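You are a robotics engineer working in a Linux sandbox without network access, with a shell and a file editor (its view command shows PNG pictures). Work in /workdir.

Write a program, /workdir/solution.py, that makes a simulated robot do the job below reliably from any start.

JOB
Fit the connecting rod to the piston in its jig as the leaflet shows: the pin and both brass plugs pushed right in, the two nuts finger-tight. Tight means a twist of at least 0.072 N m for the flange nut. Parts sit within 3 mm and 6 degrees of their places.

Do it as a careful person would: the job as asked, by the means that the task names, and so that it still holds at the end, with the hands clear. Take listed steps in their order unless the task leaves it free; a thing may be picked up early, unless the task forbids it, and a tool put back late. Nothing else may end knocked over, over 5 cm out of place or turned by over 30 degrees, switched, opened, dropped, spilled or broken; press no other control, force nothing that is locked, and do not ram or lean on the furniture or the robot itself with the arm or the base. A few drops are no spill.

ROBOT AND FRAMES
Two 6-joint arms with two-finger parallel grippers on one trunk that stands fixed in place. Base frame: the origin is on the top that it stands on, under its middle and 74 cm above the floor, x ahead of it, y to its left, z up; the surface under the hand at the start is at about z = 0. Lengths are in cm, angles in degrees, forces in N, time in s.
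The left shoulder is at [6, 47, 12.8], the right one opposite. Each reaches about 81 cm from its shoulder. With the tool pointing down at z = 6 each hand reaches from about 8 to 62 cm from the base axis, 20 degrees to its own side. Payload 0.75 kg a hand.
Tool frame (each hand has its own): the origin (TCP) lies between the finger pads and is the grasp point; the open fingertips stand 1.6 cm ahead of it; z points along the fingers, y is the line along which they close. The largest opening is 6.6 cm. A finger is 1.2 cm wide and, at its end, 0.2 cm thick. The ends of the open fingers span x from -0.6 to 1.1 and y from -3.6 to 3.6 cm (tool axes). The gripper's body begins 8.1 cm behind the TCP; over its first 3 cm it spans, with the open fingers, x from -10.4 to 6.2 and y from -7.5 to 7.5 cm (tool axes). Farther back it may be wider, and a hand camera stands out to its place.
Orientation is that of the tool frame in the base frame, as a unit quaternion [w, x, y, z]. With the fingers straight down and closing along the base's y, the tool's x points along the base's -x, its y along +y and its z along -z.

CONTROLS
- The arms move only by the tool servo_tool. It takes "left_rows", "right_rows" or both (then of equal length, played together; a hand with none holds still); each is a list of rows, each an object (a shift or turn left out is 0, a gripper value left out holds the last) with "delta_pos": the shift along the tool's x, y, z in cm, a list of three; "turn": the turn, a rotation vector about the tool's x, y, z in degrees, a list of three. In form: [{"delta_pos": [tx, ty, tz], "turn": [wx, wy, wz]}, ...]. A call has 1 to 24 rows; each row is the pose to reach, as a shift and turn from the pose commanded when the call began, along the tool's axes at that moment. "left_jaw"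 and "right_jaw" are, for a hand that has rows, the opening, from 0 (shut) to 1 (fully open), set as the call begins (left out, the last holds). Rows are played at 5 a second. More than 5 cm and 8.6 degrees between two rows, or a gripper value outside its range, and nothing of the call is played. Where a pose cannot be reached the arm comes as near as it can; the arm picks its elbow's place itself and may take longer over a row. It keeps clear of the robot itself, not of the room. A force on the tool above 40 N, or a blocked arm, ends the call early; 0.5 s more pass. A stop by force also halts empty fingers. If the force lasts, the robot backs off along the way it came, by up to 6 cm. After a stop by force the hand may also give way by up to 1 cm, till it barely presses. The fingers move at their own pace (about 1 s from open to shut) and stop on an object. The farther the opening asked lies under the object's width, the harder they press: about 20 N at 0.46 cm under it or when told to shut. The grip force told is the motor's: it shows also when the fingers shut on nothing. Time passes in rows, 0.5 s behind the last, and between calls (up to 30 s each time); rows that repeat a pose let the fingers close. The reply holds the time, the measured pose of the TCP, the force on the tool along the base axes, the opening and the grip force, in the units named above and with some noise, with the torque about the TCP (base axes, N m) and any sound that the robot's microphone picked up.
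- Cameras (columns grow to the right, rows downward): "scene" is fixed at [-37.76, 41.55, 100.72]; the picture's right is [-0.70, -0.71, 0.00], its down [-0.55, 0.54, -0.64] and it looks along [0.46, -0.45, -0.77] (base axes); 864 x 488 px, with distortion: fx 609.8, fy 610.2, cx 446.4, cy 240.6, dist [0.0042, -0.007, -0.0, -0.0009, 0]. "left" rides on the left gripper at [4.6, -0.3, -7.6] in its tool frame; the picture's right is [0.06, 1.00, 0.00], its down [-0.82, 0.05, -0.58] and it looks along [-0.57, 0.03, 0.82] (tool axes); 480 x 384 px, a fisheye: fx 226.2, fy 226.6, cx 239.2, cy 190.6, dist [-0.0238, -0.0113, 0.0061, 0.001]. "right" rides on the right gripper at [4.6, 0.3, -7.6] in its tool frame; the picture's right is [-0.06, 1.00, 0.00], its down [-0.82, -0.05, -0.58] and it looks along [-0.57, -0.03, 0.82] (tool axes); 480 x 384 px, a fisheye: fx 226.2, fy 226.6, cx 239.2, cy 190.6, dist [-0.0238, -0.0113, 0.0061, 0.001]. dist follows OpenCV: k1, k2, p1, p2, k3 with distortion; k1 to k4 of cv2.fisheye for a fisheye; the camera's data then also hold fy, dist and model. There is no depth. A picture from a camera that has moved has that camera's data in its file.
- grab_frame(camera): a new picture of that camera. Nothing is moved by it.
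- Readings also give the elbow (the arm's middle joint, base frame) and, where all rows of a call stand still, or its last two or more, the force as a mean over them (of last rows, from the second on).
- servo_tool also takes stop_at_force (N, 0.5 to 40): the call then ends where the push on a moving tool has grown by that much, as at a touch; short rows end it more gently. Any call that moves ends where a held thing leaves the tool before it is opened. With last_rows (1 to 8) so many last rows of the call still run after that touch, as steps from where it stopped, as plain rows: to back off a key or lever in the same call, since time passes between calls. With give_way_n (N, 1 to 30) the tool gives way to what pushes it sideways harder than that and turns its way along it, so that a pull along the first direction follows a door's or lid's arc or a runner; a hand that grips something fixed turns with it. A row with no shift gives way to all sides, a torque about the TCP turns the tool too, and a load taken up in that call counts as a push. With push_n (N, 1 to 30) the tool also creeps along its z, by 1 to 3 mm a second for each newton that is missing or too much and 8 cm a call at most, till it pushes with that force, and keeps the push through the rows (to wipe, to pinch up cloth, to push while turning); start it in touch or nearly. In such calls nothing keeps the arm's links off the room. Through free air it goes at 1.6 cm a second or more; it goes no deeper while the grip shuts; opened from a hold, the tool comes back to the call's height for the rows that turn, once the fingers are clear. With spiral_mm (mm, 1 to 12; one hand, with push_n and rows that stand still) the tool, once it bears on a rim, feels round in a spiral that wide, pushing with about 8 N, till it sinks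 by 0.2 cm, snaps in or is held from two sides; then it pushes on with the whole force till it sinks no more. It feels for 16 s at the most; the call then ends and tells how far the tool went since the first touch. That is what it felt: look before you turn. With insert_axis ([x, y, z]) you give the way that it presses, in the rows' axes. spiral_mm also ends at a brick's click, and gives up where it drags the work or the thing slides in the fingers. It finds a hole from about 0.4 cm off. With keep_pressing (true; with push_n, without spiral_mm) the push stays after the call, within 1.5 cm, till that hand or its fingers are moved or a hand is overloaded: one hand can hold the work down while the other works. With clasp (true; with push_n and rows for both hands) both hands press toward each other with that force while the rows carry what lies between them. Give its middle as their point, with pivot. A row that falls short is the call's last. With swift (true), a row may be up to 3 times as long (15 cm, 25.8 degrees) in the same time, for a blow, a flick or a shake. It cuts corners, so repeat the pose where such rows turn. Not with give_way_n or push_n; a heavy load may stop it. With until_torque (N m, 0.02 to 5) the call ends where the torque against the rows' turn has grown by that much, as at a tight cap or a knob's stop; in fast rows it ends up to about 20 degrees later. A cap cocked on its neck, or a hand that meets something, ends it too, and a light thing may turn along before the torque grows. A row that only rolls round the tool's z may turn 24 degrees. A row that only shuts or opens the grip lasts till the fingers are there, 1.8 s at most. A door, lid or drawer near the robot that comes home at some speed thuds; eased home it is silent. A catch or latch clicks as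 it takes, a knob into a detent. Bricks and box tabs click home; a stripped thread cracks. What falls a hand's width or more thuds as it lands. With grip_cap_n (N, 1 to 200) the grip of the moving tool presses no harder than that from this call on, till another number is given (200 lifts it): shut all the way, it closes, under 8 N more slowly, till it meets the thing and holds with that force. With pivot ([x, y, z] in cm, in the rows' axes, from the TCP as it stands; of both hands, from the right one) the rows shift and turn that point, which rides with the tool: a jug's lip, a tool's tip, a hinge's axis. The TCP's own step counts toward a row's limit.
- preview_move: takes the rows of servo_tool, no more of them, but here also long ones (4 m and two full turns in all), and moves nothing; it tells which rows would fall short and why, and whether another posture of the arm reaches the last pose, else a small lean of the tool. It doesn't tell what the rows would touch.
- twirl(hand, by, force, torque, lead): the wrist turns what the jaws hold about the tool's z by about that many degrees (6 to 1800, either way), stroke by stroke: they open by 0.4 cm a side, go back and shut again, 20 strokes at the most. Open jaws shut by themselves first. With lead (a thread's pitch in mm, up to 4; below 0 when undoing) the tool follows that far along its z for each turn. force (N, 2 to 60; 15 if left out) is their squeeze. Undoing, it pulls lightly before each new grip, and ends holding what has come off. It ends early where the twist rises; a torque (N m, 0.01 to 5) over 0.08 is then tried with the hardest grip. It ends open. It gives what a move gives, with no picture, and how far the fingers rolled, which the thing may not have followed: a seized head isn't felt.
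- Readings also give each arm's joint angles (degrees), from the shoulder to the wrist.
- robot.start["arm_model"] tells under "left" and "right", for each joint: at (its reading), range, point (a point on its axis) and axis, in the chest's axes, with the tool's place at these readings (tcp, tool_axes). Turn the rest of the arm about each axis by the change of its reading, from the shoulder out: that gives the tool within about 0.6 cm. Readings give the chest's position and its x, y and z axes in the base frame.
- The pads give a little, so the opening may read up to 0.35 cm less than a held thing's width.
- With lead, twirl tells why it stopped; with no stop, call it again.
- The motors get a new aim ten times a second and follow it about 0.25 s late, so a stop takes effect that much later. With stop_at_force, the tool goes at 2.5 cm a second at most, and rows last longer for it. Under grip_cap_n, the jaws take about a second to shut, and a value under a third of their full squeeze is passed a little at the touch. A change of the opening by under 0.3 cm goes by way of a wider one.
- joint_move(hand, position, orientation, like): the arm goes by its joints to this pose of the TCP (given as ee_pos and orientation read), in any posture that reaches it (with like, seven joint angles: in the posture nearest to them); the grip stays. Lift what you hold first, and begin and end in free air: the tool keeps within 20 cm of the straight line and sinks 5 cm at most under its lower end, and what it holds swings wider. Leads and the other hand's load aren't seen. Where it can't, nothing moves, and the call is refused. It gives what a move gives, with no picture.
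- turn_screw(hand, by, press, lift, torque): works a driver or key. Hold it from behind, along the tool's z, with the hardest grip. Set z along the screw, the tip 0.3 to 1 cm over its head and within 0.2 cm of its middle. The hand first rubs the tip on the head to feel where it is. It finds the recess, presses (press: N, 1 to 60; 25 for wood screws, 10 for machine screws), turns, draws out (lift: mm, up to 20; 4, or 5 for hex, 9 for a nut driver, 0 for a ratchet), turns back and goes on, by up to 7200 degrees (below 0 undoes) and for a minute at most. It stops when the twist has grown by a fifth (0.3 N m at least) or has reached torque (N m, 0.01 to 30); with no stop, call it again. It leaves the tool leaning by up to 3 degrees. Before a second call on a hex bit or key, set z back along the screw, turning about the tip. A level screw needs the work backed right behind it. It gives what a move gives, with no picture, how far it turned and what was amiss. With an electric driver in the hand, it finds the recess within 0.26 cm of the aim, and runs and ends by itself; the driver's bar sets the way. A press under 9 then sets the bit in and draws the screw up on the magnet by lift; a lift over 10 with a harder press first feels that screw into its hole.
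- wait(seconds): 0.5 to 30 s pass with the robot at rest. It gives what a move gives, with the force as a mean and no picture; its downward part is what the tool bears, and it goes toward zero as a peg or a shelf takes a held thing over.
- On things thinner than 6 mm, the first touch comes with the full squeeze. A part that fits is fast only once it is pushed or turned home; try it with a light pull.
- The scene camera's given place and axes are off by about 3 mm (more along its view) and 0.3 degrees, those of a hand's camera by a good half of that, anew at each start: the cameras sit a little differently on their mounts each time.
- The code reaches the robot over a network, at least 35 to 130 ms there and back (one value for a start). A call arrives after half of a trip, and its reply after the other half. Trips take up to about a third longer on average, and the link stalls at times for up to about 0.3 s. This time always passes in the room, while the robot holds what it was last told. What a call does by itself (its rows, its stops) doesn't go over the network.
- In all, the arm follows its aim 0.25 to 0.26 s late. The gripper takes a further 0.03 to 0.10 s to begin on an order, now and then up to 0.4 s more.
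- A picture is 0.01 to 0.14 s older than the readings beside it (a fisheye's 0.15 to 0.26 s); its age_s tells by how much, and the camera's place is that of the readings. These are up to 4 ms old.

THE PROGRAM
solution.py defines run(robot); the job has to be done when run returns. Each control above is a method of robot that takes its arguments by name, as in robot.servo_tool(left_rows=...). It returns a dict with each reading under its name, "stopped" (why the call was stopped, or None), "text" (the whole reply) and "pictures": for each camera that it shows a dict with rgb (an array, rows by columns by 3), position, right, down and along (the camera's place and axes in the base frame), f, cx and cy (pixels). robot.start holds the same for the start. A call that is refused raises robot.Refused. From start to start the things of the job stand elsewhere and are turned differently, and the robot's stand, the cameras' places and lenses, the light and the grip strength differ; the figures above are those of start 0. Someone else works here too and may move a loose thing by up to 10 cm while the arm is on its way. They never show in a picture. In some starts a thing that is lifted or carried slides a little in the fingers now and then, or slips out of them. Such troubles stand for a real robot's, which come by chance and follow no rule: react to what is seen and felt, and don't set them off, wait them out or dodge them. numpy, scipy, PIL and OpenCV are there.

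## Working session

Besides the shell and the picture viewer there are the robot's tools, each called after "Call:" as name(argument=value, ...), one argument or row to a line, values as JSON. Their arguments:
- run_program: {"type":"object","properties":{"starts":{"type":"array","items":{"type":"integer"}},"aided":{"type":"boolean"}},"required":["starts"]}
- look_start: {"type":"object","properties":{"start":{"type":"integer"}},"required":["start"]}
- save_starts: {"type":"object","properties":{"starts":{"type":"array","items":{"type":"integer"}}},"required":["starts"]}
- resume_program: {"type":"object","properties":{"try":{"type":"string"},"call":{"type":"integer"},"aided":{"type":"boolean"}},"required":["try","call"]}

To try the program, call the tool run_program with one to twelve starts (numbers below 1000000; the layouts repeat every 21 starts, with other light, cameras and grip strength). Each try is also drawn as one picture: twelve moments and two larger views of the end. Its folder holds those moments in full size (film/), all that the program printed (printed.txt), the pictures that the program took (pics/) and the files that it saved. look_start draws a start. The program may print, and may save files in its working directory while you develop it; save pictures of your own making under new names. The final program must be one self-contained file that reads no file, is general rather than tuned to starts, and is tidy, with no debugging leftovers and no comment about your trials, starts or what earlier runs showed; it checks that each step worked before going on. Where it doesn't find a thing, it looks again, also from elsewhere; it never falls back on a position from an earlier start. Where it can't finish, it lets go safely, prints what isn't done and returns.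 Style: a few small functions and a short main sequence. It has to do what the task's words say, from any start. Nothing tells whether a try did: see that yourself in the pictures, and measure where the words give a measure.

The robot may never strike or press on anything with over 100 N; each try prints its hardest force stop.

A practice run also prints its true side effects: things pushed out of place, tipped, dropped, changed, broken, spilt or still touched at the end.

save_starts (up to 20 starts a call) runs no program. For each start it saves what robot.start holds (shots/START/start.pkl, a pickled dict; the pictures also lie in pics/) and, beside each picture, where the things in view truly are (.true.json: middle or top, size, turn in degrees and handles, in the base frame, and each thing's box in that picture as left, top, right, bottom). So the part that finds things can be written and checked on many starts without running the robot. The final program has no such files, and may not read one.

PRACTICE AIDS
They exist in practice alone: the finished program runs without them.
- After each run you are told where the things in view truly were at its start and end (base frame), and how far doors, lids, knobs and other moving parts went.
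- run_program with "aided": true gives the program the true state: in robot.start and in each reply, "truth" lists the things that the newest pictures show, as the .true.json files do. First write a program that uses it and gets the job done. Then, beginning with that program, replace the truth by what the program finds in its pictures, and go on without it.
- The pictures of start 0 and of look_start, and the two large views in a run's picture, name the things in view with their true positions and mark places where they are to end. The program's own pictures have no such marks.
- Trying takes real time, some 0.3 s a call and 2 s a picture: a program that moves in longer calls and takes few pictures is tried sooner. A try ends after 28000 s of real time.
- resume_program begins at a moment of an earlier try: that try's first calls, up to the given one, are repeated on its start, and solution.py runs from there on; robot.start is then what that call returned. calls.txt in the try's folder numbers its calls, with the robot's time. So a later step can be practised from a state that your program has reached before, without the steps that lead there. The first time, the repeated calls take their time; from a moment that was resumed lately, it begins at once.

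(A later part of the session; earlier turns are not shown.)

View /workdir/tmp/sheet8.png

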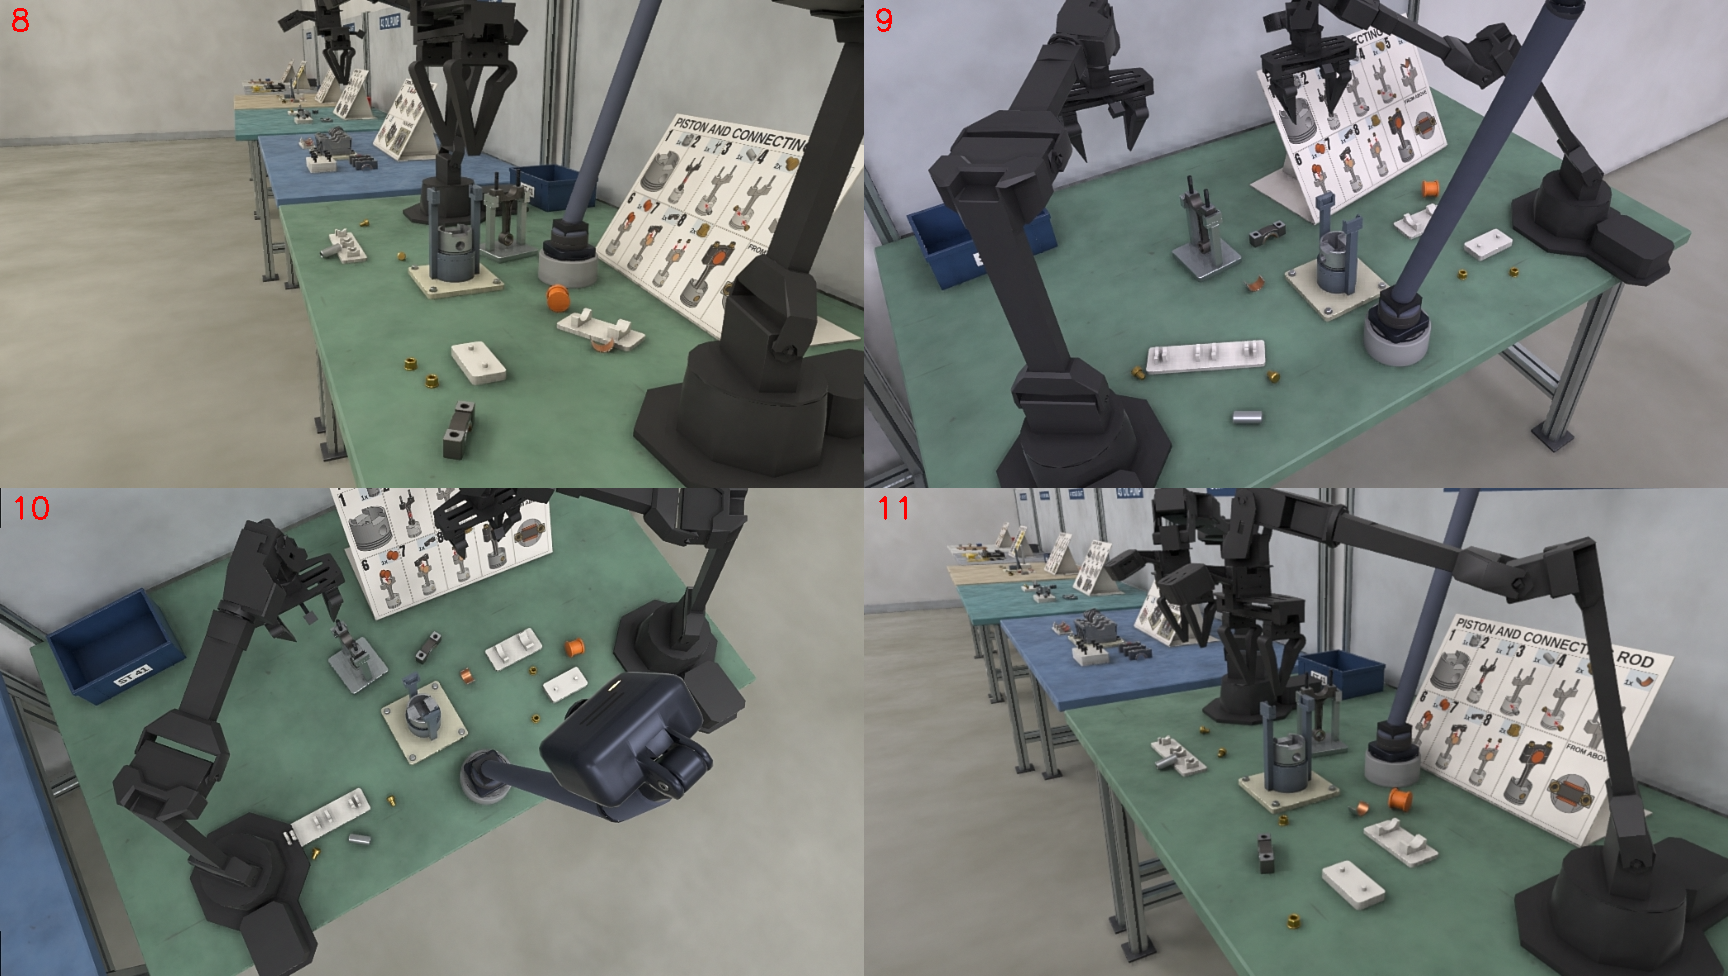

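```bash
cd /workdir; cat > lib0.py <<'EOF'
import numpy as np, cv2, time
from scipy.spatial.transform import Rotation as Rot
def quat2R(q): return Rot.from_quat([q[1],q[2],q[3],q[0]]).as_matrix()
def R2quat(R):
    q=Rot.from_matrix(R).as_quat(); return [q[3],q[0],q[1],q[2]]
def rv(v): return Rot.from_rotvec(np.radians(v)).as_matrix()
def Rz(a): return rv([0,0,a])
def Ry(a): return rv([0,a,0])
def Rx(a): return rv([a,0,0])
DOWN=np.diag([-1.,1,-1])
class Arm:
    def __init__(s,robot,name):
        s.r=robot; s.n=name; s.last=robot.start
        s.p=np.array(robot.start[name+'_ee_pos']); s.R=quat2R(robot.start[name+'_orientation'])
    def meas(s): return np.array(s.last[s.n+'_ee_pos']),quat2R(s.last[s.n+'_orientation'])
    def go(s,p,R=None,jaw=None,step=3.0,astep=8.0,hold=0,**kw):
        p=np.array(p,float); R=s.R if R is None else R
        d=s.R.T@(p-s.p); w=np.degrees(Rot.from_matrix(s.R.T@R).as_rotvec())
        n=max(1,int(np.ceil(max(np.linalg.norm(d)/step,np.linalg.norm(w)/astep))))
        if n+hold>24:
            s.go((s.p+p)/2,s.R@rv(w/2),jaw,step,astep,0,**kw)
            return s.go(p,R,jaw,step,astep,hold,**kw)
        rows=[{'delta_pos':(d*min(i,n)/n).tolist(),'turn':(w*min(i,n)/n).tolist()} for i in range(1,n+1+hold)]
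        a={s.n+'_rows':rows}
        if jaw is not None: a[s.n+'_jaw']=jaw
        s.last=s.r.servo_tool(**a,**kw); s.p=p; s.R=R
        return s.last
EOF
cat > solution.py <<'EOF'
import sys; sys.path.insert(0,'/workdir')
from lib0 import *
import os
def run(robot):
    print(os.getcwd(), dir(robot))
    a=Arm(robot,'right')
    t=time.time()
    r=a.go([25,-30,30],DOWN)
    print(time.time()-t, r['text'], list(r), list(r['pictures']))
    # leaflet centre 41.9,-36 faces -x
    for i,(p,pitch) in enumerate([([24,-38,22],-20),([29,-25,22],-20),([29,-35,22],-20),([30,-45,22],-20),([24,-27,13],-20),([25,-36,13],-20),([26,-46,13],-20)]):
        r=a.go(p,Rz(8)@Ry(pitch)@DOWN,hold=2)
        t=time.time()
        g=robot.grab_frame(camera='right')
        print(time.time()-t,r['stopped'],r['right_ee_pos'],g['time_s'])
    print(g['text'])
EOF
```

```text
(no output)
```

Call:
run_program(
  starts=[0],
  aided=true,
)

```text
start 0: the program crashed; ended at 3 s after 3 calls; force stops 0; side effects: none; picture: runs/003_start0/film.png
truly, at the start (base frame, cm): connecting rod middle [30.3, 6.1, 9.0], turned -74.0 degrees; gudgeon pin middle [2.8, 20.1, 0.8], turned -11.0 degrees; pin plug middle [9.9, 5.4, 0.7], turned 93.0 degrees; pin plug middle [11.5, 32.6, 0.7], turned 94.0 degrees; rod shell middle [17.4, 7.5, 0.8], turned 124.0 degrees; setting mandrel middle [17.0, -35.0, 1.7], turned -5.0 degrees; rod cap middle [13.5, -19.4, 1.1], turned -42.0 degrees; flange nut middle [2.8, -18.1, 0.5], turned 156.0 degrees; flange nut middle [20.1, -43.4, 0.5], turned -81.0 degrees; leaflet middle [41.9, -36.0, 13.3], turned -82.0 degrees; mandrel holder middle [22.1, -32.6, 1.1], turned -72.0 degrees; nut holder middle [9.0, -34.0, 0.9], turned -90.0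 degrees; blue bench bin middle [59.0, 42.0, 3.8], turned -87.0 degrees; pin holder middle [15.6, 21.7, 1.1], turned -73.0 degrees; piston middle [16.0, -5.0, 7.1], turned -90.0 degrees
truly, at the end (base frame, cm): connecting rod middle [30.3, 6.1, 9.0], turned -74.0 degrees; gudgeon pin middle [2.8, 20.1, 0.8], turned -11.0 degrees; pin plug middle [9.9, 5.4, 0.7], turned 93.0 degrees; pin plug middle [11.5, 32.6, 0.7], turned 94.0 degrees; rod shell middle [17.4, 7.5, 0.8], turned 124.0 degrees; setting mandrel middle [17.0, -35.0, 1.7], turned -5.0 degrees; rod cap middle [13.5, -19.4, 1.1], turned -42.0 degrees; flange nut middle [2.8, -18.1, 0.5], turned 156.0 degrees; flange nut middle [20.1, -43.4, 0.5], turned -81.0 degrees; mandrel holder middle [22.1, -32.6, 1.1], turned -72.0 degrees; leaflet middle [41.9, -36.0, 13.3], turned -82.0 degrees; nut holder middle [9.0, -34.0, 0.9], turned -90.0 degrees; piston middle [16.0, -5.0, 7.1], turned -90.0 degrees; blue bench bin middle [59.0, 42.0, 3.8], turned -87.0 degrees; pin holder middle [15.6, 21.7, 1.1], turned -73.0 degrees
/workdir/runs/003_start0 ['Refused', '__class__', '__delattr__', '__dict__', '__dir__', '__doc__', '__eq__', '__firstlineno__', '__format__', '__ge__', '__getattr__', '__getattribute__', '__getstate__', '__gt__', '__hash__', '__init__', '__init_subclass__', '__le__', '__lt__', '__module__', '__ne__', '__new__', '__reduce__', '__reduce_ex__', '__repr__', '__setattr__', '__sizeof__', '__static_attributes__', '__str__', '__subclasshook__', '__weakref__', '_answer', '_n', 'start']
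0.8858003616333008 time_s: 1.2
left_ee_pos: [30.05, 47.09, 32.39]
left_orientation: [-0.008, 0.001, 1.0, 0.0]
left_force: [-0.1, -0.1, -0.3]
left_torque: [-0.01, -0.08, 0.0]
left_gripper_width: 6.58
left_grip_force: 0.0
left_joint angles: [-0.2, -19.1, 0.0, 91.1, 0.0, 109.0, -0.3]
left_elbow: [1.47, 47.02, 43.15]
right_ee_pos: [25.49, -29.81, 30.03]
right_orientation: [-0.001, -0.001, 1.0, -0.003]
right_force: [1.6, 1.2, 1.1]
right_torque: [-0.01, 0.0, 0.03]
right_gripper_width: 6.6
right_grip_force: 0.1
right_joint angles: [41.6, -17.1, 0.0, 94.1, -0.2, 103.4, 41.4]
right_elbow: [3.67, -49.09, 43.26]
right joints allow a turn about the tool's z of: [130.0, -210.0]
chest position: [-0.01, -0.0, 12.79]
chest axes: [[1.0, 0.0, 0.0], [0.0, 1.0, 0.0], [0.0, 0.0, 1.0]] ['stopped', 'text', 'time_s', 'left_ee_pos', 'left_orientation', 'left_force', 'left_torque', 'left_gripper_width', 'left_grip_force', 'left_joint angles', 'left_elbow', 'right_ee_pos', 'right_orientation', 'right_force', 'right_torque', 'right_gripper_width', 'right_grip_force', 'right_joint angles', 'right_elbow', "right joints allow a turn about the tool's z of", 'chest position', 'chest axes', 'truth', 'pictures'] []
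Traceback (most recent call last):
  File "solution.py", line 15, in run
    print(time.time()-t,r['stopped'],r['right_ee_pos'],g['time_s'])
                                                       ~^^^^^^^^^^
KeyError: 'time_s'
```

```bash
cd /workdir; sed -i "s/,g\['time_s'\])/,list(g))/" solution.py
```

```text
(no output)
```

Call:
run_program(
  starts=[0],
  aided=true,
)

```text
start 0: the program ran to its end; ended at 15 s after 15 calls; force stops 0; side effects: none; picture: runs/004_start0/film.png
truly, at the start (base frame, cm): connecting rod middle [30.3, 6.1, 9.0], turned -74.0 degrees; gudgeon pin middle [2.8, 20.1, 0.8], turned -11.0 degrees; pin plug middle [9.9, 5.4, 0.7], turned 93.0 degrees; pin plug middle [11.5, 32.6, 0.7], turned 94.0 degrees; rod shell middle [17.4, 7.5, 0.8], turned 124.0 degrees; setting mandrel middle [17.0, -35.0, 1.7], turned -5.0 degrees; rod cap middle [13.5, -19.4, 1.1], turned -42.0 degrees; flange nut middle [2.8, -18.1, 0.5], turned 156.0 degrees; flange nut middle [20.1, -43.4, 0.5], turned -81.0 degrees; leaflet middle [41.9, -36.0, 13.3], turned -82.0 degrees; mandrel holder middle [22.1, -32.6, 1.1], turned -72.0 degrees; nut holder middle [9.0, -34.0, 0.9], turned -90.0 degrees; blue bench bin middle [59.0, 42.0, 3.8], turned -87.0 degrees; pin holder middle [15.6, 21.7, 1.1], turned -73.0 degrees; piston middle [16.0, -5.0, 7.1], turned -90.0 degrees
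truly, at the end (base frame, cm): connecting rod middle [30.3, 6.1, 9.0], turned -74.0 degrees; gudgeon pin middle [2.8, 20.1, 0.8], turned -11.0 degrees; pin plug middle [9.9, 5.4, 0.7], turned 93.0 degrees; pin plug middle [11.5, 32.6, 0.7], turned 94.0 degrees; rod shell middle [17.4, 7.5, 0.8], turned 124.0 degrees; setting mandrel middle [17.0, -35.0, 1.7], turned -5.0 degrees; rod cap middle [13.5, -19.4, 1.1], turned -42.0 degrees; flange nut middle [2.8, -18.1, 0.5], turned 156.0 degrees; flange nut middle [20.1, -43.4, 0.5], turned -81.0 degrees; leaflet middle [41.9, -36.0, 13.3], turned -82.0 degrees; mandrel holder middle [22.1, -32.6, 1.1], turned -72.0 degrees; blue bench bin middle [59.0, 42.0, 3.8], turned -87.0 degrees; piston middle [16.0, -5.0, 7.1], turned -90.0 degrees; pin holder middle [15.6, 21.7, 1.1], turned -73.0 degrees
/workdir/runs/004_start0 ['Refused', '__class__', '__delattr__', '__dict__', '__dir__', '__doc__', '__eq__', '__firstlineno__', '__format__', '__ge__', '__getattr__', '__getattribute__', '__getstate__', '__gt__', '__hash__', '__init__', '__init_subclass__', '__le__', '__lt__', '__module__', '__ne__', '__new__', '__reduce__', '__reduce_ex__', '__repr__', '__setattr__', '__sizeof__', '__static_attributes__', '__str__', '__subclasshook__', '__weakref__', '_answer', '_n', 'start']
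1.221198320388794 time_s: 1.2
left_ee_pos: [30.05, 47.09, 32.39]
left_orientation: [-0.008, 0.001, 1.0, 0.0]
left_force: [-0.1, -0.1, -0.3]
left_torque: [-0.01, -0.08, 0.0]
left_gripper_width: 6.58
left_grip_force: 0.0
left_joint angles: [-0.2, -19.1, 0.0, 91.1, 0.0, 109.0, -0.3]
left_elbow: [1.47, 47.02, 43.15]
right_ee_pos: [25.49, -29.84, 30.06]
right_orientation: [-0.001, -0.001, 1.0, -0.003]
right_force: [1.6, 1.1, 1.2]
right_torque: [0.0, 0.0, 0.02]
right_gripper_width: 6.6
right_grip_force: 0.1
right_joint angles: [41.5, -17.1, 0.0, 94.0, -0.2, 103.5, 41.4]
right_elbow: [3.67, -49.09, 43.26]
right joints allow a turn about the tool's z of: [130.0, -210.0]
chest position: [-0.01, -0.0, 12.79]
chest axes: [[1.0, 0.0, 0.0], [0.0, 1.0, 0.0], [0.0, 0.0, 1.0]] ['stopped', 'text', 'time_s', 'left_ee_pos', 'left_orientation', 'left_force', 'left_torque', 'left_gripper_width', 'left_grip_force', 'left_joint angles', 'left_elbow', 'right_ee_pos', 'right_orientation', 'right_force', 'right_torque', 'right_gripper_width', 'right_grip_force', 'right_joint angles', 'right_elbow', "right joints allow a turn about the tool's z of", 'chest position', 'chest axes', 'truth', 'pictures'] []
1.4615716934204102 None [23.85, -37.88, 22.09] ['stopped', 'text', 'taken', 'truth', 'pictures']
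2.4447739124298096 None [28.91, -25.32, 21.33] ['stopped', 'text', 'taken', 'truth', 'pictures']
1.4260995388031006 None [29.09, -34.95, 21.8] ['stopped', 'text', 'taken', 'truth', 'pictures']
1.1446285247802734 None [29.94, -44.86, 22.03] ['stopped', 'text', 'taken', 'truth', 'pictures']
1.7866837978363037 None [23.9, -27.39, 12.68] ['stopped', 'text', 'taken', 'truth', 'pictures']
1.191319227218628 None [24.88, -35.74, 12.93] ['stopped', 'text', 'taken', 'truth', 'pictures']
1.2834789752960205 None [26.14, -45.76, 13.24] ['stopped', 'text', 'taken', 'truth', 'pictures']
taken
```

```bash
cd /workdir; ls runs/004_start0 runs/004_start0/pics runs/004_start0/film; cat runs/004_start0/calls.txt | cut -c1-200 | head -8; python3 -c "
import cv2,glob,numpy as np
f=sorted(glob.glob('runs/004_start0/pics/*right.png'))[-6:]
ims=[cv2.resize(cv2.imread(x)[::-1,::-1][60:384,60:420],None,fx=1.7,fy=1.7,interpolation=cv2.INTER_CUBIC) for x in f]
cv2.imwrite('tmp/a.png',np.vstack([np.hstack(ims[:3]),np.hstack(ims[3:])]))
"
```

```text
runs/004_start0:
calls.txt
film
film.png
pics
printed.txt
solution.py

runs/004_start0/film:
00_0s.png
01_0s.png
02_5s.png
03_5s.png
04_5s.png
05_5s.png
06_11s.png
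07_11s.png
08_11s.png
09_11s.png
10_15s.png
11_15s.png

runs/004_start0/pics:
000_left.json
000_left.png
000_right.json
000_right.png
000_scene.json
000_scene.png
003_right.json
003_right.png
006_right.json
006_right.png
008_right.json
008_right.png
010_right.json
010_right.png
013_right.json
013_right.png
015_right.json
015_right.png
017_right.json
017_right.png
1 1.2 s servo_tool
2 3.0 s servo_tool
3 3.1 s grab_frame
4 5.1 s servo_tool
5 5.2 s grab_frame
6 7.0 s servo_tool
7 7.1 s grab_frame
8 8.9 s servo_tool
```

View /workdir/tmp/a.png

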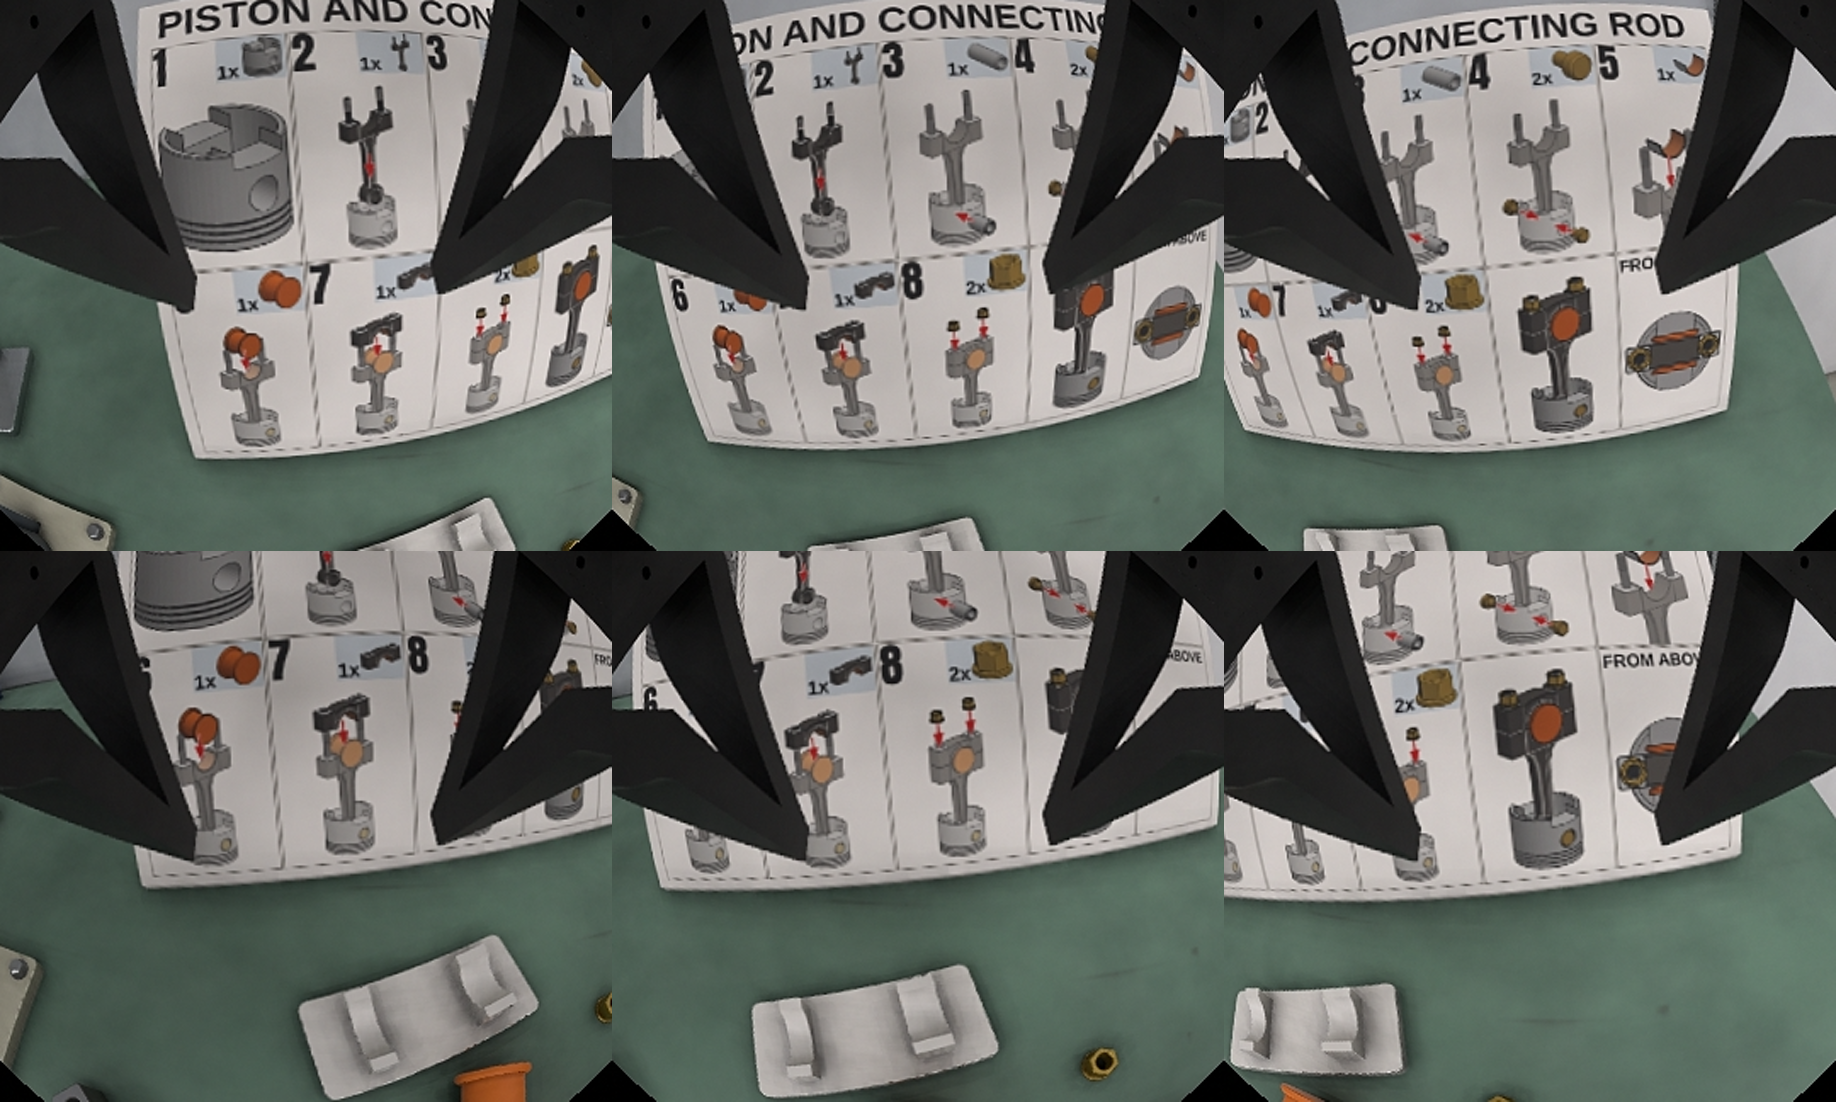

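```bash
cd /workdir; cat > solution.py <<'EOF'
import sys; sys.path.insert(0,'/workdir')
from lib0 import *
import pickle
CAM=np.array([4.6,0,-7.6]); 
def view(target,az,el,dist):
    # camera looks at target from azimuth az (direction of view), pitch el below horizontal; target seen above the fingers
    R=Rz(az)@Ry(-(90-el)+35+12)@DOWN
    d=Rz(az)@np.array([np.cos(np.radians(el)),0,-np.sin(np.radians(el))])
    c=np.array(target)-d*dist
    return c-R@CAM,R
def run(robot):
    out=[]
    L=Arm(robot,'left'); a=Arm(robot,'right')
    L.go([28,38,30],DOWN)
    T=[16,0,9]
    for az,el,dist in [(90,75,24),(90,55,20),(90,35,19),(90,20,18),(60,35,20),(120,35,20),(150,50,22),(60,60,22)]:
        p,R=view(T,az,el,dist)
        R=Rz(az)@Ry(-(90-el)+20)@DOWN; d=Rz(az)@np.array([np.cos(np.radians(el)),0,-np.sin(np.radians(el))]); p=np.array(T)-d*(dist+4)-R@CAM
        r=a.go(p,R,hold=2)
        g=robot.grab_frame(camera='right')
        print(az,el,p.round(1),r['stopped'],r['right_ee_pos'],r['right_joint angles'])
        out.append((r,g))
    a.go([25,-30,30],DOWN)
    pickle.dump(out,open('out.pkl','wb'))
EOF
```

```text
(no output)
```

Call:
run_program(
  starts=[3],
)

```text
start 3: the program ran to its end; ended at 23 s after 18 calls; force stops 0; side effects: none; picture: runs/005_start3/film.png
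truly, at the start (base frame, cm): connecting rod middle [22.9, 19.1, 9.0], turned -51.0 degrees; gudgeon pin middle [5.6, 24.6, 0.8], turned -88.0 degrees; pin plug middle [1.5, 17.6, 0.7], turned 107.0 degrees; pin plug middle [3.5, 34.0, 0.7], turned -147.0 degrees; rod shell middle [21.3, -11.7, 0.8], turned 52.0 degrees; setting mandrel middle [0.6, -18.4, 1.7], turned -157.0 degrees; rod cap middle [32.3, -6.1, 1.1], turned 177.0 degrees; flange nut middle [9.9, -19.2, 0.5], turned -29.0 degrees; flange nut middle [1.5, -25.2, 0.5], turned 124.0 degrees; rod holder middle [22.9, 19.1, 6.1], turned -51.0 degrees; leaflet middle [51.2, -21.1, 13.3], turned -98.0 degrees; piston middle [16.0, 0.0, 7.1], turned -90.0 degrees; mandrel holder middle [21.0, -24.0, 1.1], turned -90.0 degrees; pin holder middle [9.6, 24.7, 1.1], turned -87.0 degrees; nut holder middle [9.0, -29.0, 0.9], turned -90.0 degrees
truly, at the end (base frame, cm): connecting rod middle [22.9, 19.1, 9.0], turned -51.0 degrees; gudgeon pin middle [5.6, 24.6, 0.8], turned -88.0 degrees; pin plug middle [1.5, 17.6, 0.7], turned 107.0 degrees; pin plug middle [3.5, 34.0, 0.7], turned -147.0 degrees; rod shell middle [21.3, -11.7, 0.8], turned 52.0 degrees; setting mandrel middle [0.6, -18.4, 1.7], turned -157.0 degrees; rod cap middle [32.3, -6.1, 1.1], turned 177.0 degrees; flange nut middle [9.9, -19.2, 0.5], turned -29.0 degrees; flange nut middle [1.5, -25.2, 0.5], turned 124.0 degrees; mandrel holder middle [21.0, -24.0, 1.1], turned -90.0 degrees; nut holder middle [9.0, -29.0, 0.9], turned -90.0 degrees; rod holder middle [22.9, 19.1, 6.1], turned -51.0 degrees; leaflet middle [51.2, -21.1, 13.3], turned -98.0 degrees; pin holder middle [9.6, 24.7, 1.1], turned -87.0 degrees; piston middle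 [16.0, 0.0, 7.1], turned -90.0 degrees; blue bench bin middle [59.0, 47.0, 3.8], turned -87.0 degrees
90 75 [16.  -3.3 28.1] None [15.89, -3.39, 28.03] [77.9, 26.1, 0.0, 42.8, -1.7, 116.3, -12.2]
90 55 [16.  -7.4 22.5] None [15.97, -7.17, 22.19] [74.3, 0.7, 0.0, 91.6, 3.4, 74.0, -16.4]
90 35 [ 16.  -10.7  18.6] None [15.86, -10.58, 18.45] [68.7, -14.7, 0.0, 121.0, 17.4, 42.3, -30.9]
90 20 [ 16.  -11.9  15.2] None [15.91, -11.76, 15.14] [63.5, -17.9, 0.0, 138.5, 59.4, 23.6, -75.4]
60 35 [ 10.2 -10.   19.2] None [10.34, -10.42, 18.87] [93.4, -15.1, 0.0, 120.8, -26.2, 47.5, 46.4]
120 35 [ 21.8 -10.   19.2] None [21.53, -10.26, 19.04] [51.7, -1.5, 0.0, 106.0, 35.5, 65.7, -80.4]
150 50 [24.5 -4.9 23.3] None [24.57, -5.2, 23.4] [57.5, 19.3, 0.0, 64.8, 19.9, 96.0, -89.6]
60 60 [12.4 -6.2 24.8] None [12.5, -6.36, 24.2] [83.1, 4.5, 0.0, 82.3, -4.4, 85.0, 22.8]
```

```bash
cd /workdir; cat > sheet.py <<'EOF'
import cv2,glob,numpy as np,sys
def sheet(files,out,cols=3,scale=1.5,flip=True,crop=None):
    ims=[]
    for x in files:
        im=cv2.imread(x) if isinstance(x,str) else x
        if crop: im=im[crop[1]:crop[3],crop[0]:crop[2]]
        if flip: im=im[::-1,::-1]
        im=cv2.resize(np.ascontiguousarray(im),None,fx=scale,fy=scale,interpolation=cv2.INTER_CUBIC)
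        if isinstance(x,str): cv2.putText(im,x.split('/')[-1][:-4],(5,18),0,0.6,(0,255,255),1)
        ims.append(im)
    h=max(i.shape[0] for i in ims); w=max(i.shape[1] for i in ims)
    ims=[cv2.copyMakeBorder(i,0,h-i.shape[0],0,w-i.shape[1],0) for i in ims]
    while len(ims)%cols: ims.append(np.zeros_like(ims[0]))
    cv2.imwrite(out,np.vstack([np.hstack(ims[i:i+cols]) for i in range(0,len(ims),cols)]))
EOF
python3 -c "
from sheet import *
f=sorted(glob.glob('runs/005_start3/pics/*right.png'))[1:]
sheet(f,'tmp/a.png',4,1.9,True,(120,0,360,260))
"
```

```text
(no output)
```

View /workdir/tmp/a.png

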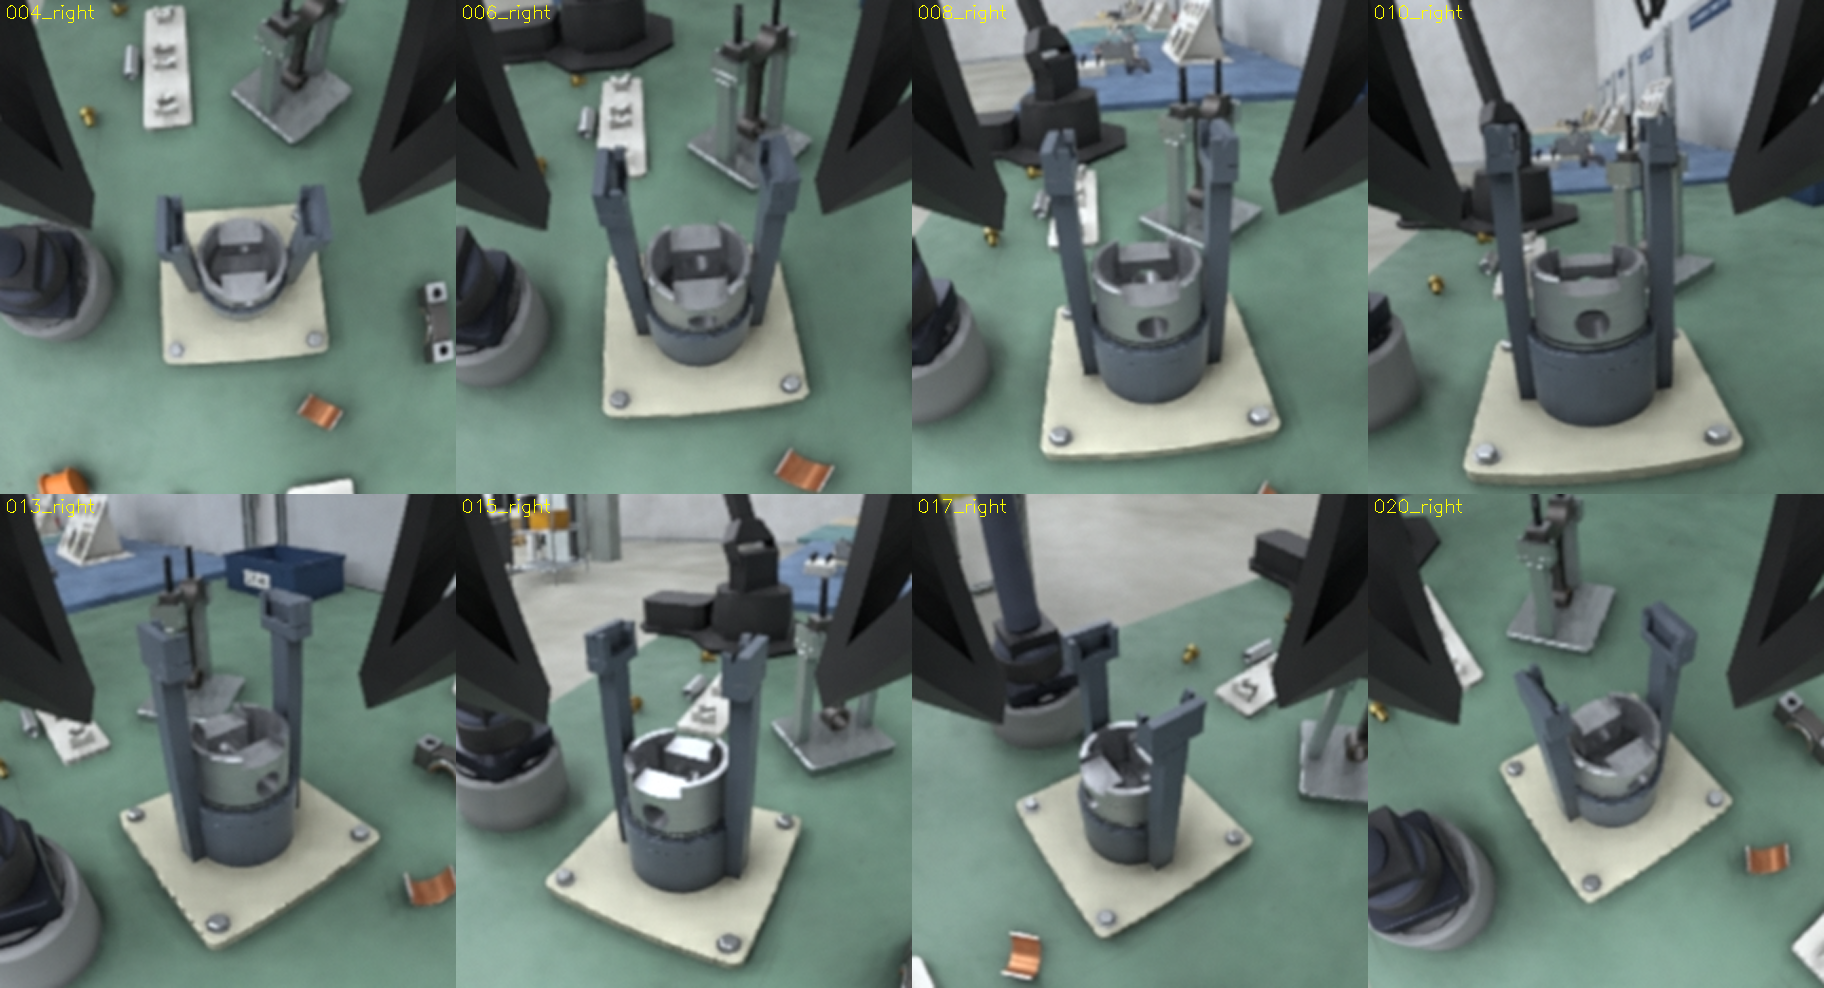

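View /workdir/runs/005_start3/film.png

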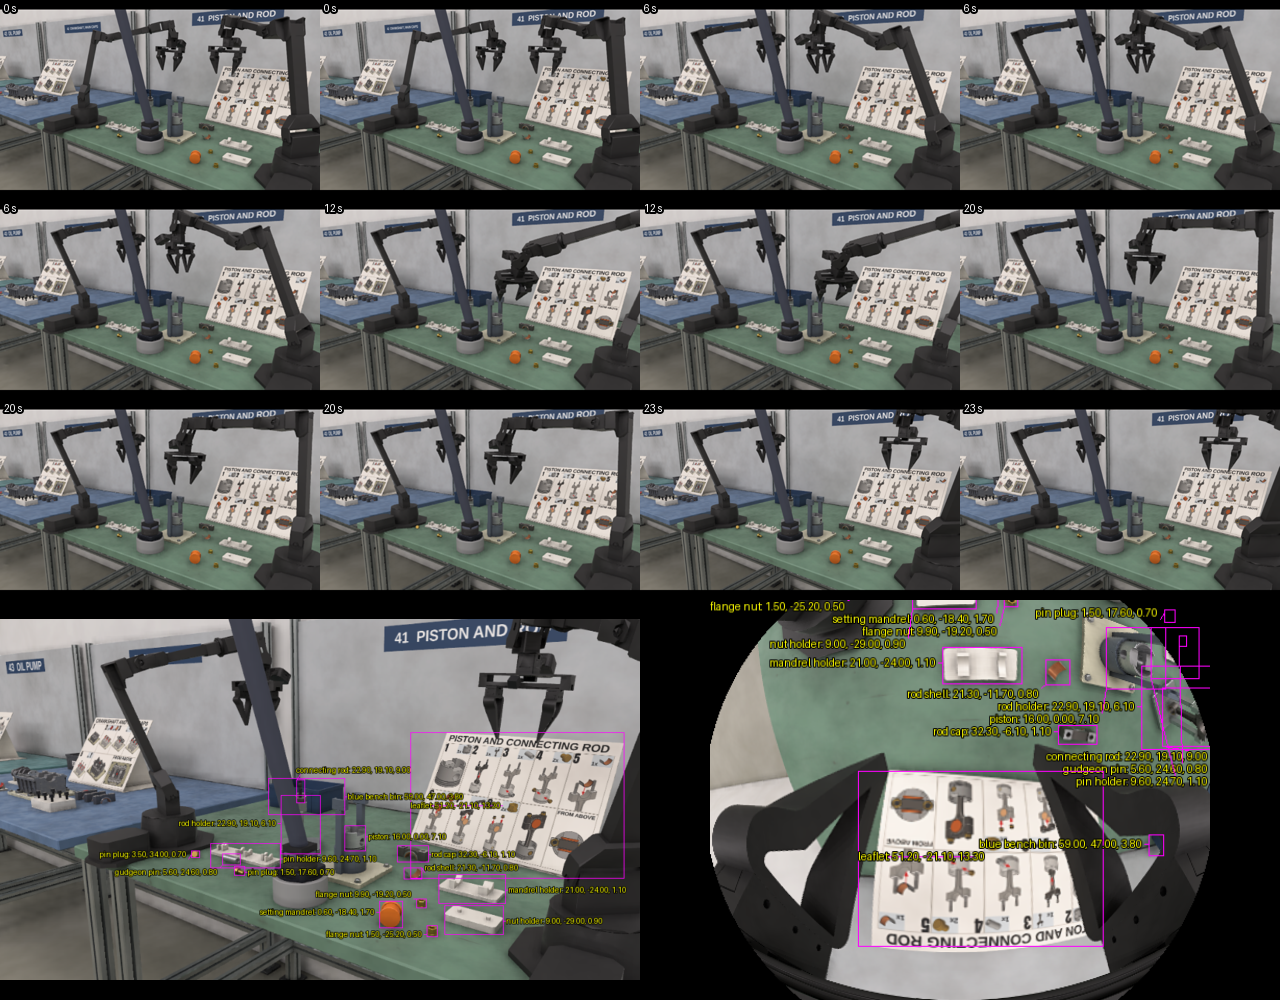

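```bash
cd /workdir; cat > solution.py <<'EOF'
import sys; sys.path.insert(0,'/workdir')
from lib0 import *
import pickle
CAM=np.array([4.6,0,-7.6]); 
def view(T,az,el,dist,off=17):
    R=Rz(az)@Ry(-(90-el)+off)@DOWN; d=Rz(az)@np.array([np.cos(np.radians(el)),0,-np.sin(np.radians(el))])
    return np.array(T)-d*dist-R@CAM,R
def run(robot):
    out=[]
    L=Arm(robot,'left'); a=Arm(robot,'right')
    def shot(a,T,az,el,dist,off=17):
        p,R=view(T,az,el,dist,off)
        r=a.go(p,R,hold=2)
        g=robot.grab_frame(camera=a.n)
        print(az,el,p.round(1),r['stopped'],r[a.n+'_ee_pos'],r[a.n+'_joint angles'])
        out.append((a.n,r,g))
    T=[16,-5,9]
    a.go([22,-25,28],DOWN)
    for az,el,dist in [(90,90,23),(90,70,21),(90,50,19),(90,30,18),(90,10,19),(90,0,16),(90,15,14),(60,10,21),(60,35,20),(30,45,22),(60,60,22),(120,60,22),(120,35,20),(120,10,20),(150,30,21),(150,55,22)]:
        shot(a,T,az,el,dist)
    shot(a,[16,-5,14],120,50,16); shot(a,[16,-5,14],90,80,15); shot(a,[16,-5,14],60,50,16)
    a.go([18,-20,25],Rz(90)@DOWN)
    for T in [[13.5,-19.4,1],[17,-35,1.7],[20.1,-43.4,.5]][:2]:
        a.go([T[0],T[1],15],Rz(90)@DOWN)
        for az,el in [(90,90),(90,60),(90,35),(45,35),(135,35)]:
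            shot(a,T,az,el,12 if el>50 else 11,25)
    a.go([14,-25,15],Rz(90)@DOWN)
    for az,el in [(90,90),(90,60),(90,25)]:
        shot(a,[2.8,-18.1,.5],az,el,11,25)
    a.go([25,-30,30],Rz(60)@DOWN)
    a=L
    a.go([28,25,28],Rz(-60)@DOWN)
    T=[30.3,6.1,9]
    for az,el,dist in [(-74,80,23),(-74,50,20),(-74,25,18),(-74,5,18),(-45,10,19),(-45,40,20),(-16,40,21),(-110,40,20),(-110,10,20)]:
        shot(a,T,az,el,dist)
    a.go([18,22,20],Rz(-90)@DOWN)
    for T,azs in [([2.8,20.1,.8],[-101,-60,-140]),([9.9,5.4,.7],[-87,-60]),([17.4,7.5,.8],[-56,-100])]:
        a.go([T[0]+2,T[1]+6,12],Rz(-90)@DOWN)
        shot(a,T,azs[0],75,11,25)
        for az in azs: shot(a,T,az,30,11,25)
    pickle.dump(out,open('out.pkl','wb'))
EOF
```

```text
(no output)
```

Call:
run_program(
  starts=[0],
)

```text
start 0: the program ran to its end; ended at 100 s after 113 calls; force stops 2, the hardest at 70 N; side effects: none; picture: runs/006_start0/film.png
truly, at the start (base frame, cm): connecting rod middle [30.3, 6.1, 9.0], turned -74.0 degrees; gudgeon pin middle [2.8, 20.1, 0.8], turned -11.0 degrees; pin plug middle [9.9, 5.4, 0.7], turned 93.0 degrees; pin plug middle [11.5, 32.6, 0.7], turned 94.0 degrees; rod shell middle [17.4, 7.5, 0.8], turned 124.0 degrees; setting mandrel middle [17.0, -35.0, 1.7], turned -5.0 degrees; rod cap middle [13.5, -19.4, 1.1], turned -42.0 degrees; flange nut middle [2.8, -18.1, 0.5], turned 156.0 degrees; flange nut middle [20.1, -43.4, 0.5], turned -81.0 degrees; leaflet middle [41.9, -36.0, 13.3], turned -82.0 degrees; mandrel holder middle [22.1, -32.6, 1.1], turned -72.0 degrees; nut holder middle [9.0, -34.0, 0.9], turned -90.0 degrees; blue bench bin middle [59.0, 42.0, 3.8], turned -87.0 degrees; pin holder middle [15.6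, 21.7, 1.1], turned -73.0 degrees; piston middle [16.0, -5.0, 7.1], turned -90.0 degrees
truly, at the end (base frame, cm): connecting rod middle [30.3, 6.1, 9.0], turned -74.0 degrees; gudgeon pin middle [2.8, 20.1, 0.8], turned -11.0 degrees; pin plug middle [9.9, 5.4, 0.7], turned 93.0 degrees; pin plug middle [11.5, 32.6, 0.7], turned 94.0 degrees; rod shell middle [17.4, 7.5, 0.8], turned 124.0 degrees; setting mandrel middle [17.0, -35.0, 1.7], turned -5.0 degrees; rod cap middle [13.5, -19.4, 1.1], turned -42.0 degrees; flange nut middle [2.8, -18.1, 0.5], turned 156.0 degrees; flange nut middle [20.1, -43.4, 0.5], turned -81.0 degrees; piston middle [16.0, -5.0, 7.1], turned -90.0 degrees; rod holder middle [30.3, 6.1, 6.1], turned -74.0 degrees; pin holder middle [15.6, 21.7, 1.1], turned -73.0 degrees; nut holder middle [9.0, -34.0, 0.9], turned -90.0 degrees; mandrel holder middle [22.1, -32.6, 1.1], turned -72.0 degrees
.4, 35.4]
90 60 [ 17.  -35.8   4.9] None [-3.11, -17.92, 12.85] [95.9, 7.3, 0.0, 105.2, 17.7, 90.9, 42.2]
90 35 [ 17.  -36.2   3.7] None [-3.74, -18.89, 12.26] [108.3, -4.6, 0.0, 116.1, 1.3, 73.3, 57.0]
45 35 [ 16.1 -35.9   3.7] None [-4.22, -18.36, 12.01] [111.3, 10.7, 0.0, 101.4, -2.6, 94.2, 99.5]
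135 35 [ 17.9 -35.9   3.7] None [-3.15, -19.28, 12.13] [94.9, -11.8, 0.0, 126.5, 22.3, 62.8, -4.6]
90 90 [  2.8 -17.1   2.7] None [3.18, -4.61, 14.75] [86.1, 34.9, 0.0, 60.5, 18.2, 114.4, 39.2]
90 60 [  2.8 -18.4   2.9] None [3.25, -4.43, 14.62] [86.1, 34.9, 0.0, 60.5, 18.0, 113.8, 39.2]
90 25 [  2.8 -19.7   2.3] None [3.25, -4.44, 14.61] [86.1, 34.9, 0.0, 60.5, 18.0, 113.7, 39.2]
-74 80 [30.2  6.4 23.5] None [30.36, 6.66, 23.09] [59.8, 31.6, 0.0, 43.7, -2.4, 112.4, -14.5]
-74 50 [28.7 11.5 19.1] None [28.8, 11.4, 18.64] [54.1, -0.2, 0.0, 101.0, 8.2, 59.1, -23.0]
-74 25 [28.2 13.4 14.9] None [28.07, 13.28, 14.37] [47.3, -9.4, 0.0, 130.0, 52.1, 24.9, -68.8]
-74 5 [27.8 14.9 12. ] None [27.75, 14.96, 12.21] [40.5, -5.3, 0.0, 146.4, 124.7, 38.6, -146.4]
-45 10 [23.3 13.1 12.9] None [25.79, 14.18, 12.34] [57.9, -10.4, 0.0, 148.9, 175.3, 23.0, -175.3]
-45 40 [25.1 11.3 18. ] None [26.23, 12.84, 16.01] [60.5, -13.0, 0.0, 127.7, 174.3, -23.3, -174.1]
-16 40 [22.5  8.3 18.6] None [23.52, 11.02, 16.66] [77.7, -7.8, 0.0, 121.0, 136.4, -43.2, -104.5]
-110 40 [32.8 13.  18. ] None [26.55, 10.93, 16.52] [61.9, -10.0, 0.0, 123.7, 172.3, -24.3, -174.8]
-110 10 [34.  16.3 13.1] None [26.01, 11.82, 14.51] [61.0, -11.8, 0.0, 136.4, 146.2, -2.3, -146.5]
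-101 75 [ 2.7 19.7  3.1] None [21.93, 9.92, 16.37] [72.2, -6.9, 0.0, 115.9, 163.7, -43.3, -151.4]
-101 30 [ 3.1 21.5  2.7] None [21.01, 9.47, 15.85] [82.3, -5.3, 0.0, 145.4, 44.3, -44.9, -26.4]
-60 30 [ 2.1 21.3  2.7] None [21.25, 10.45, 14.3] [93.3, 2.7, 0.0, 132.6, 89.2, -60.3, -21.8]
-140 30 [ 3.9 21.   2.7] None [20.86, 9.68, 14.82] [61.7, -8.8, 0.0, 146.3, -26.5, -31.2, -7.3]
-87 75 [9.9 5.  3. ] None [23.99, 9.87, 19.52] [63.2, -16.3, 0.0, 134.9, -73.9, -2.0, 60.4]
-87 30 [9.8 6.8 2.6] None [23.78, 9.7, 19.61] [63.3, -16.3, 0.0, 134.9, -71.5, -2.6, 58.1]
-60 30 [9.2 6.6 2.6] None [23.99, 9.78, 19.6] [63.4, -16.2, 0.0, 134.8, -68.7, -1.8, 56.8]
-56 75 [17.6  7.2  3.1] None [24.07, 9.47, 19.6] [63.7, -15.6, 0.0, 134.1, -69.4, -1.3, 58.0]
-56 30 [16.6  8.7  2.7] None [24.07, 9.44, 19.64] [63.7, -15.6, 0.0, 134.1, -68.0, -1.4, 57.3]
-100 30 [17.6  8.9  2.7] None [24.75, 9.26, 20.08] [48.0, -8.3, 0.0, 120.4, -121.5, -41.7, 66.8]
```

Call:
save_starts(
  starts=[21,22,26,35,42,56],
)

```text
shots/21: start.pkl, pics/000_scene.true.json, pics/000_right.true.json, pics/000_left.true.json
shots/22: start.pkl, pics/000_scene.true.json, pics/000_right.true.json, pics/000_left.true.json
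shots/26: start.pkl, pics/000_scene.true.json, pics/000_right.true.json, pics/000_left.true.json
shots/35: start.pkl, pics/000_scene.true.json, pics/000_right.true.json, pics/000_left.true.json
shots/42: start.pkl, pics/000_scene.true.json, pics/000_right.true.json, pics/000_left.true.json
shots/56: start.pkl, pics/000_scene.true.json, pics/000_right.true.json, pics/000_left.true.json
```

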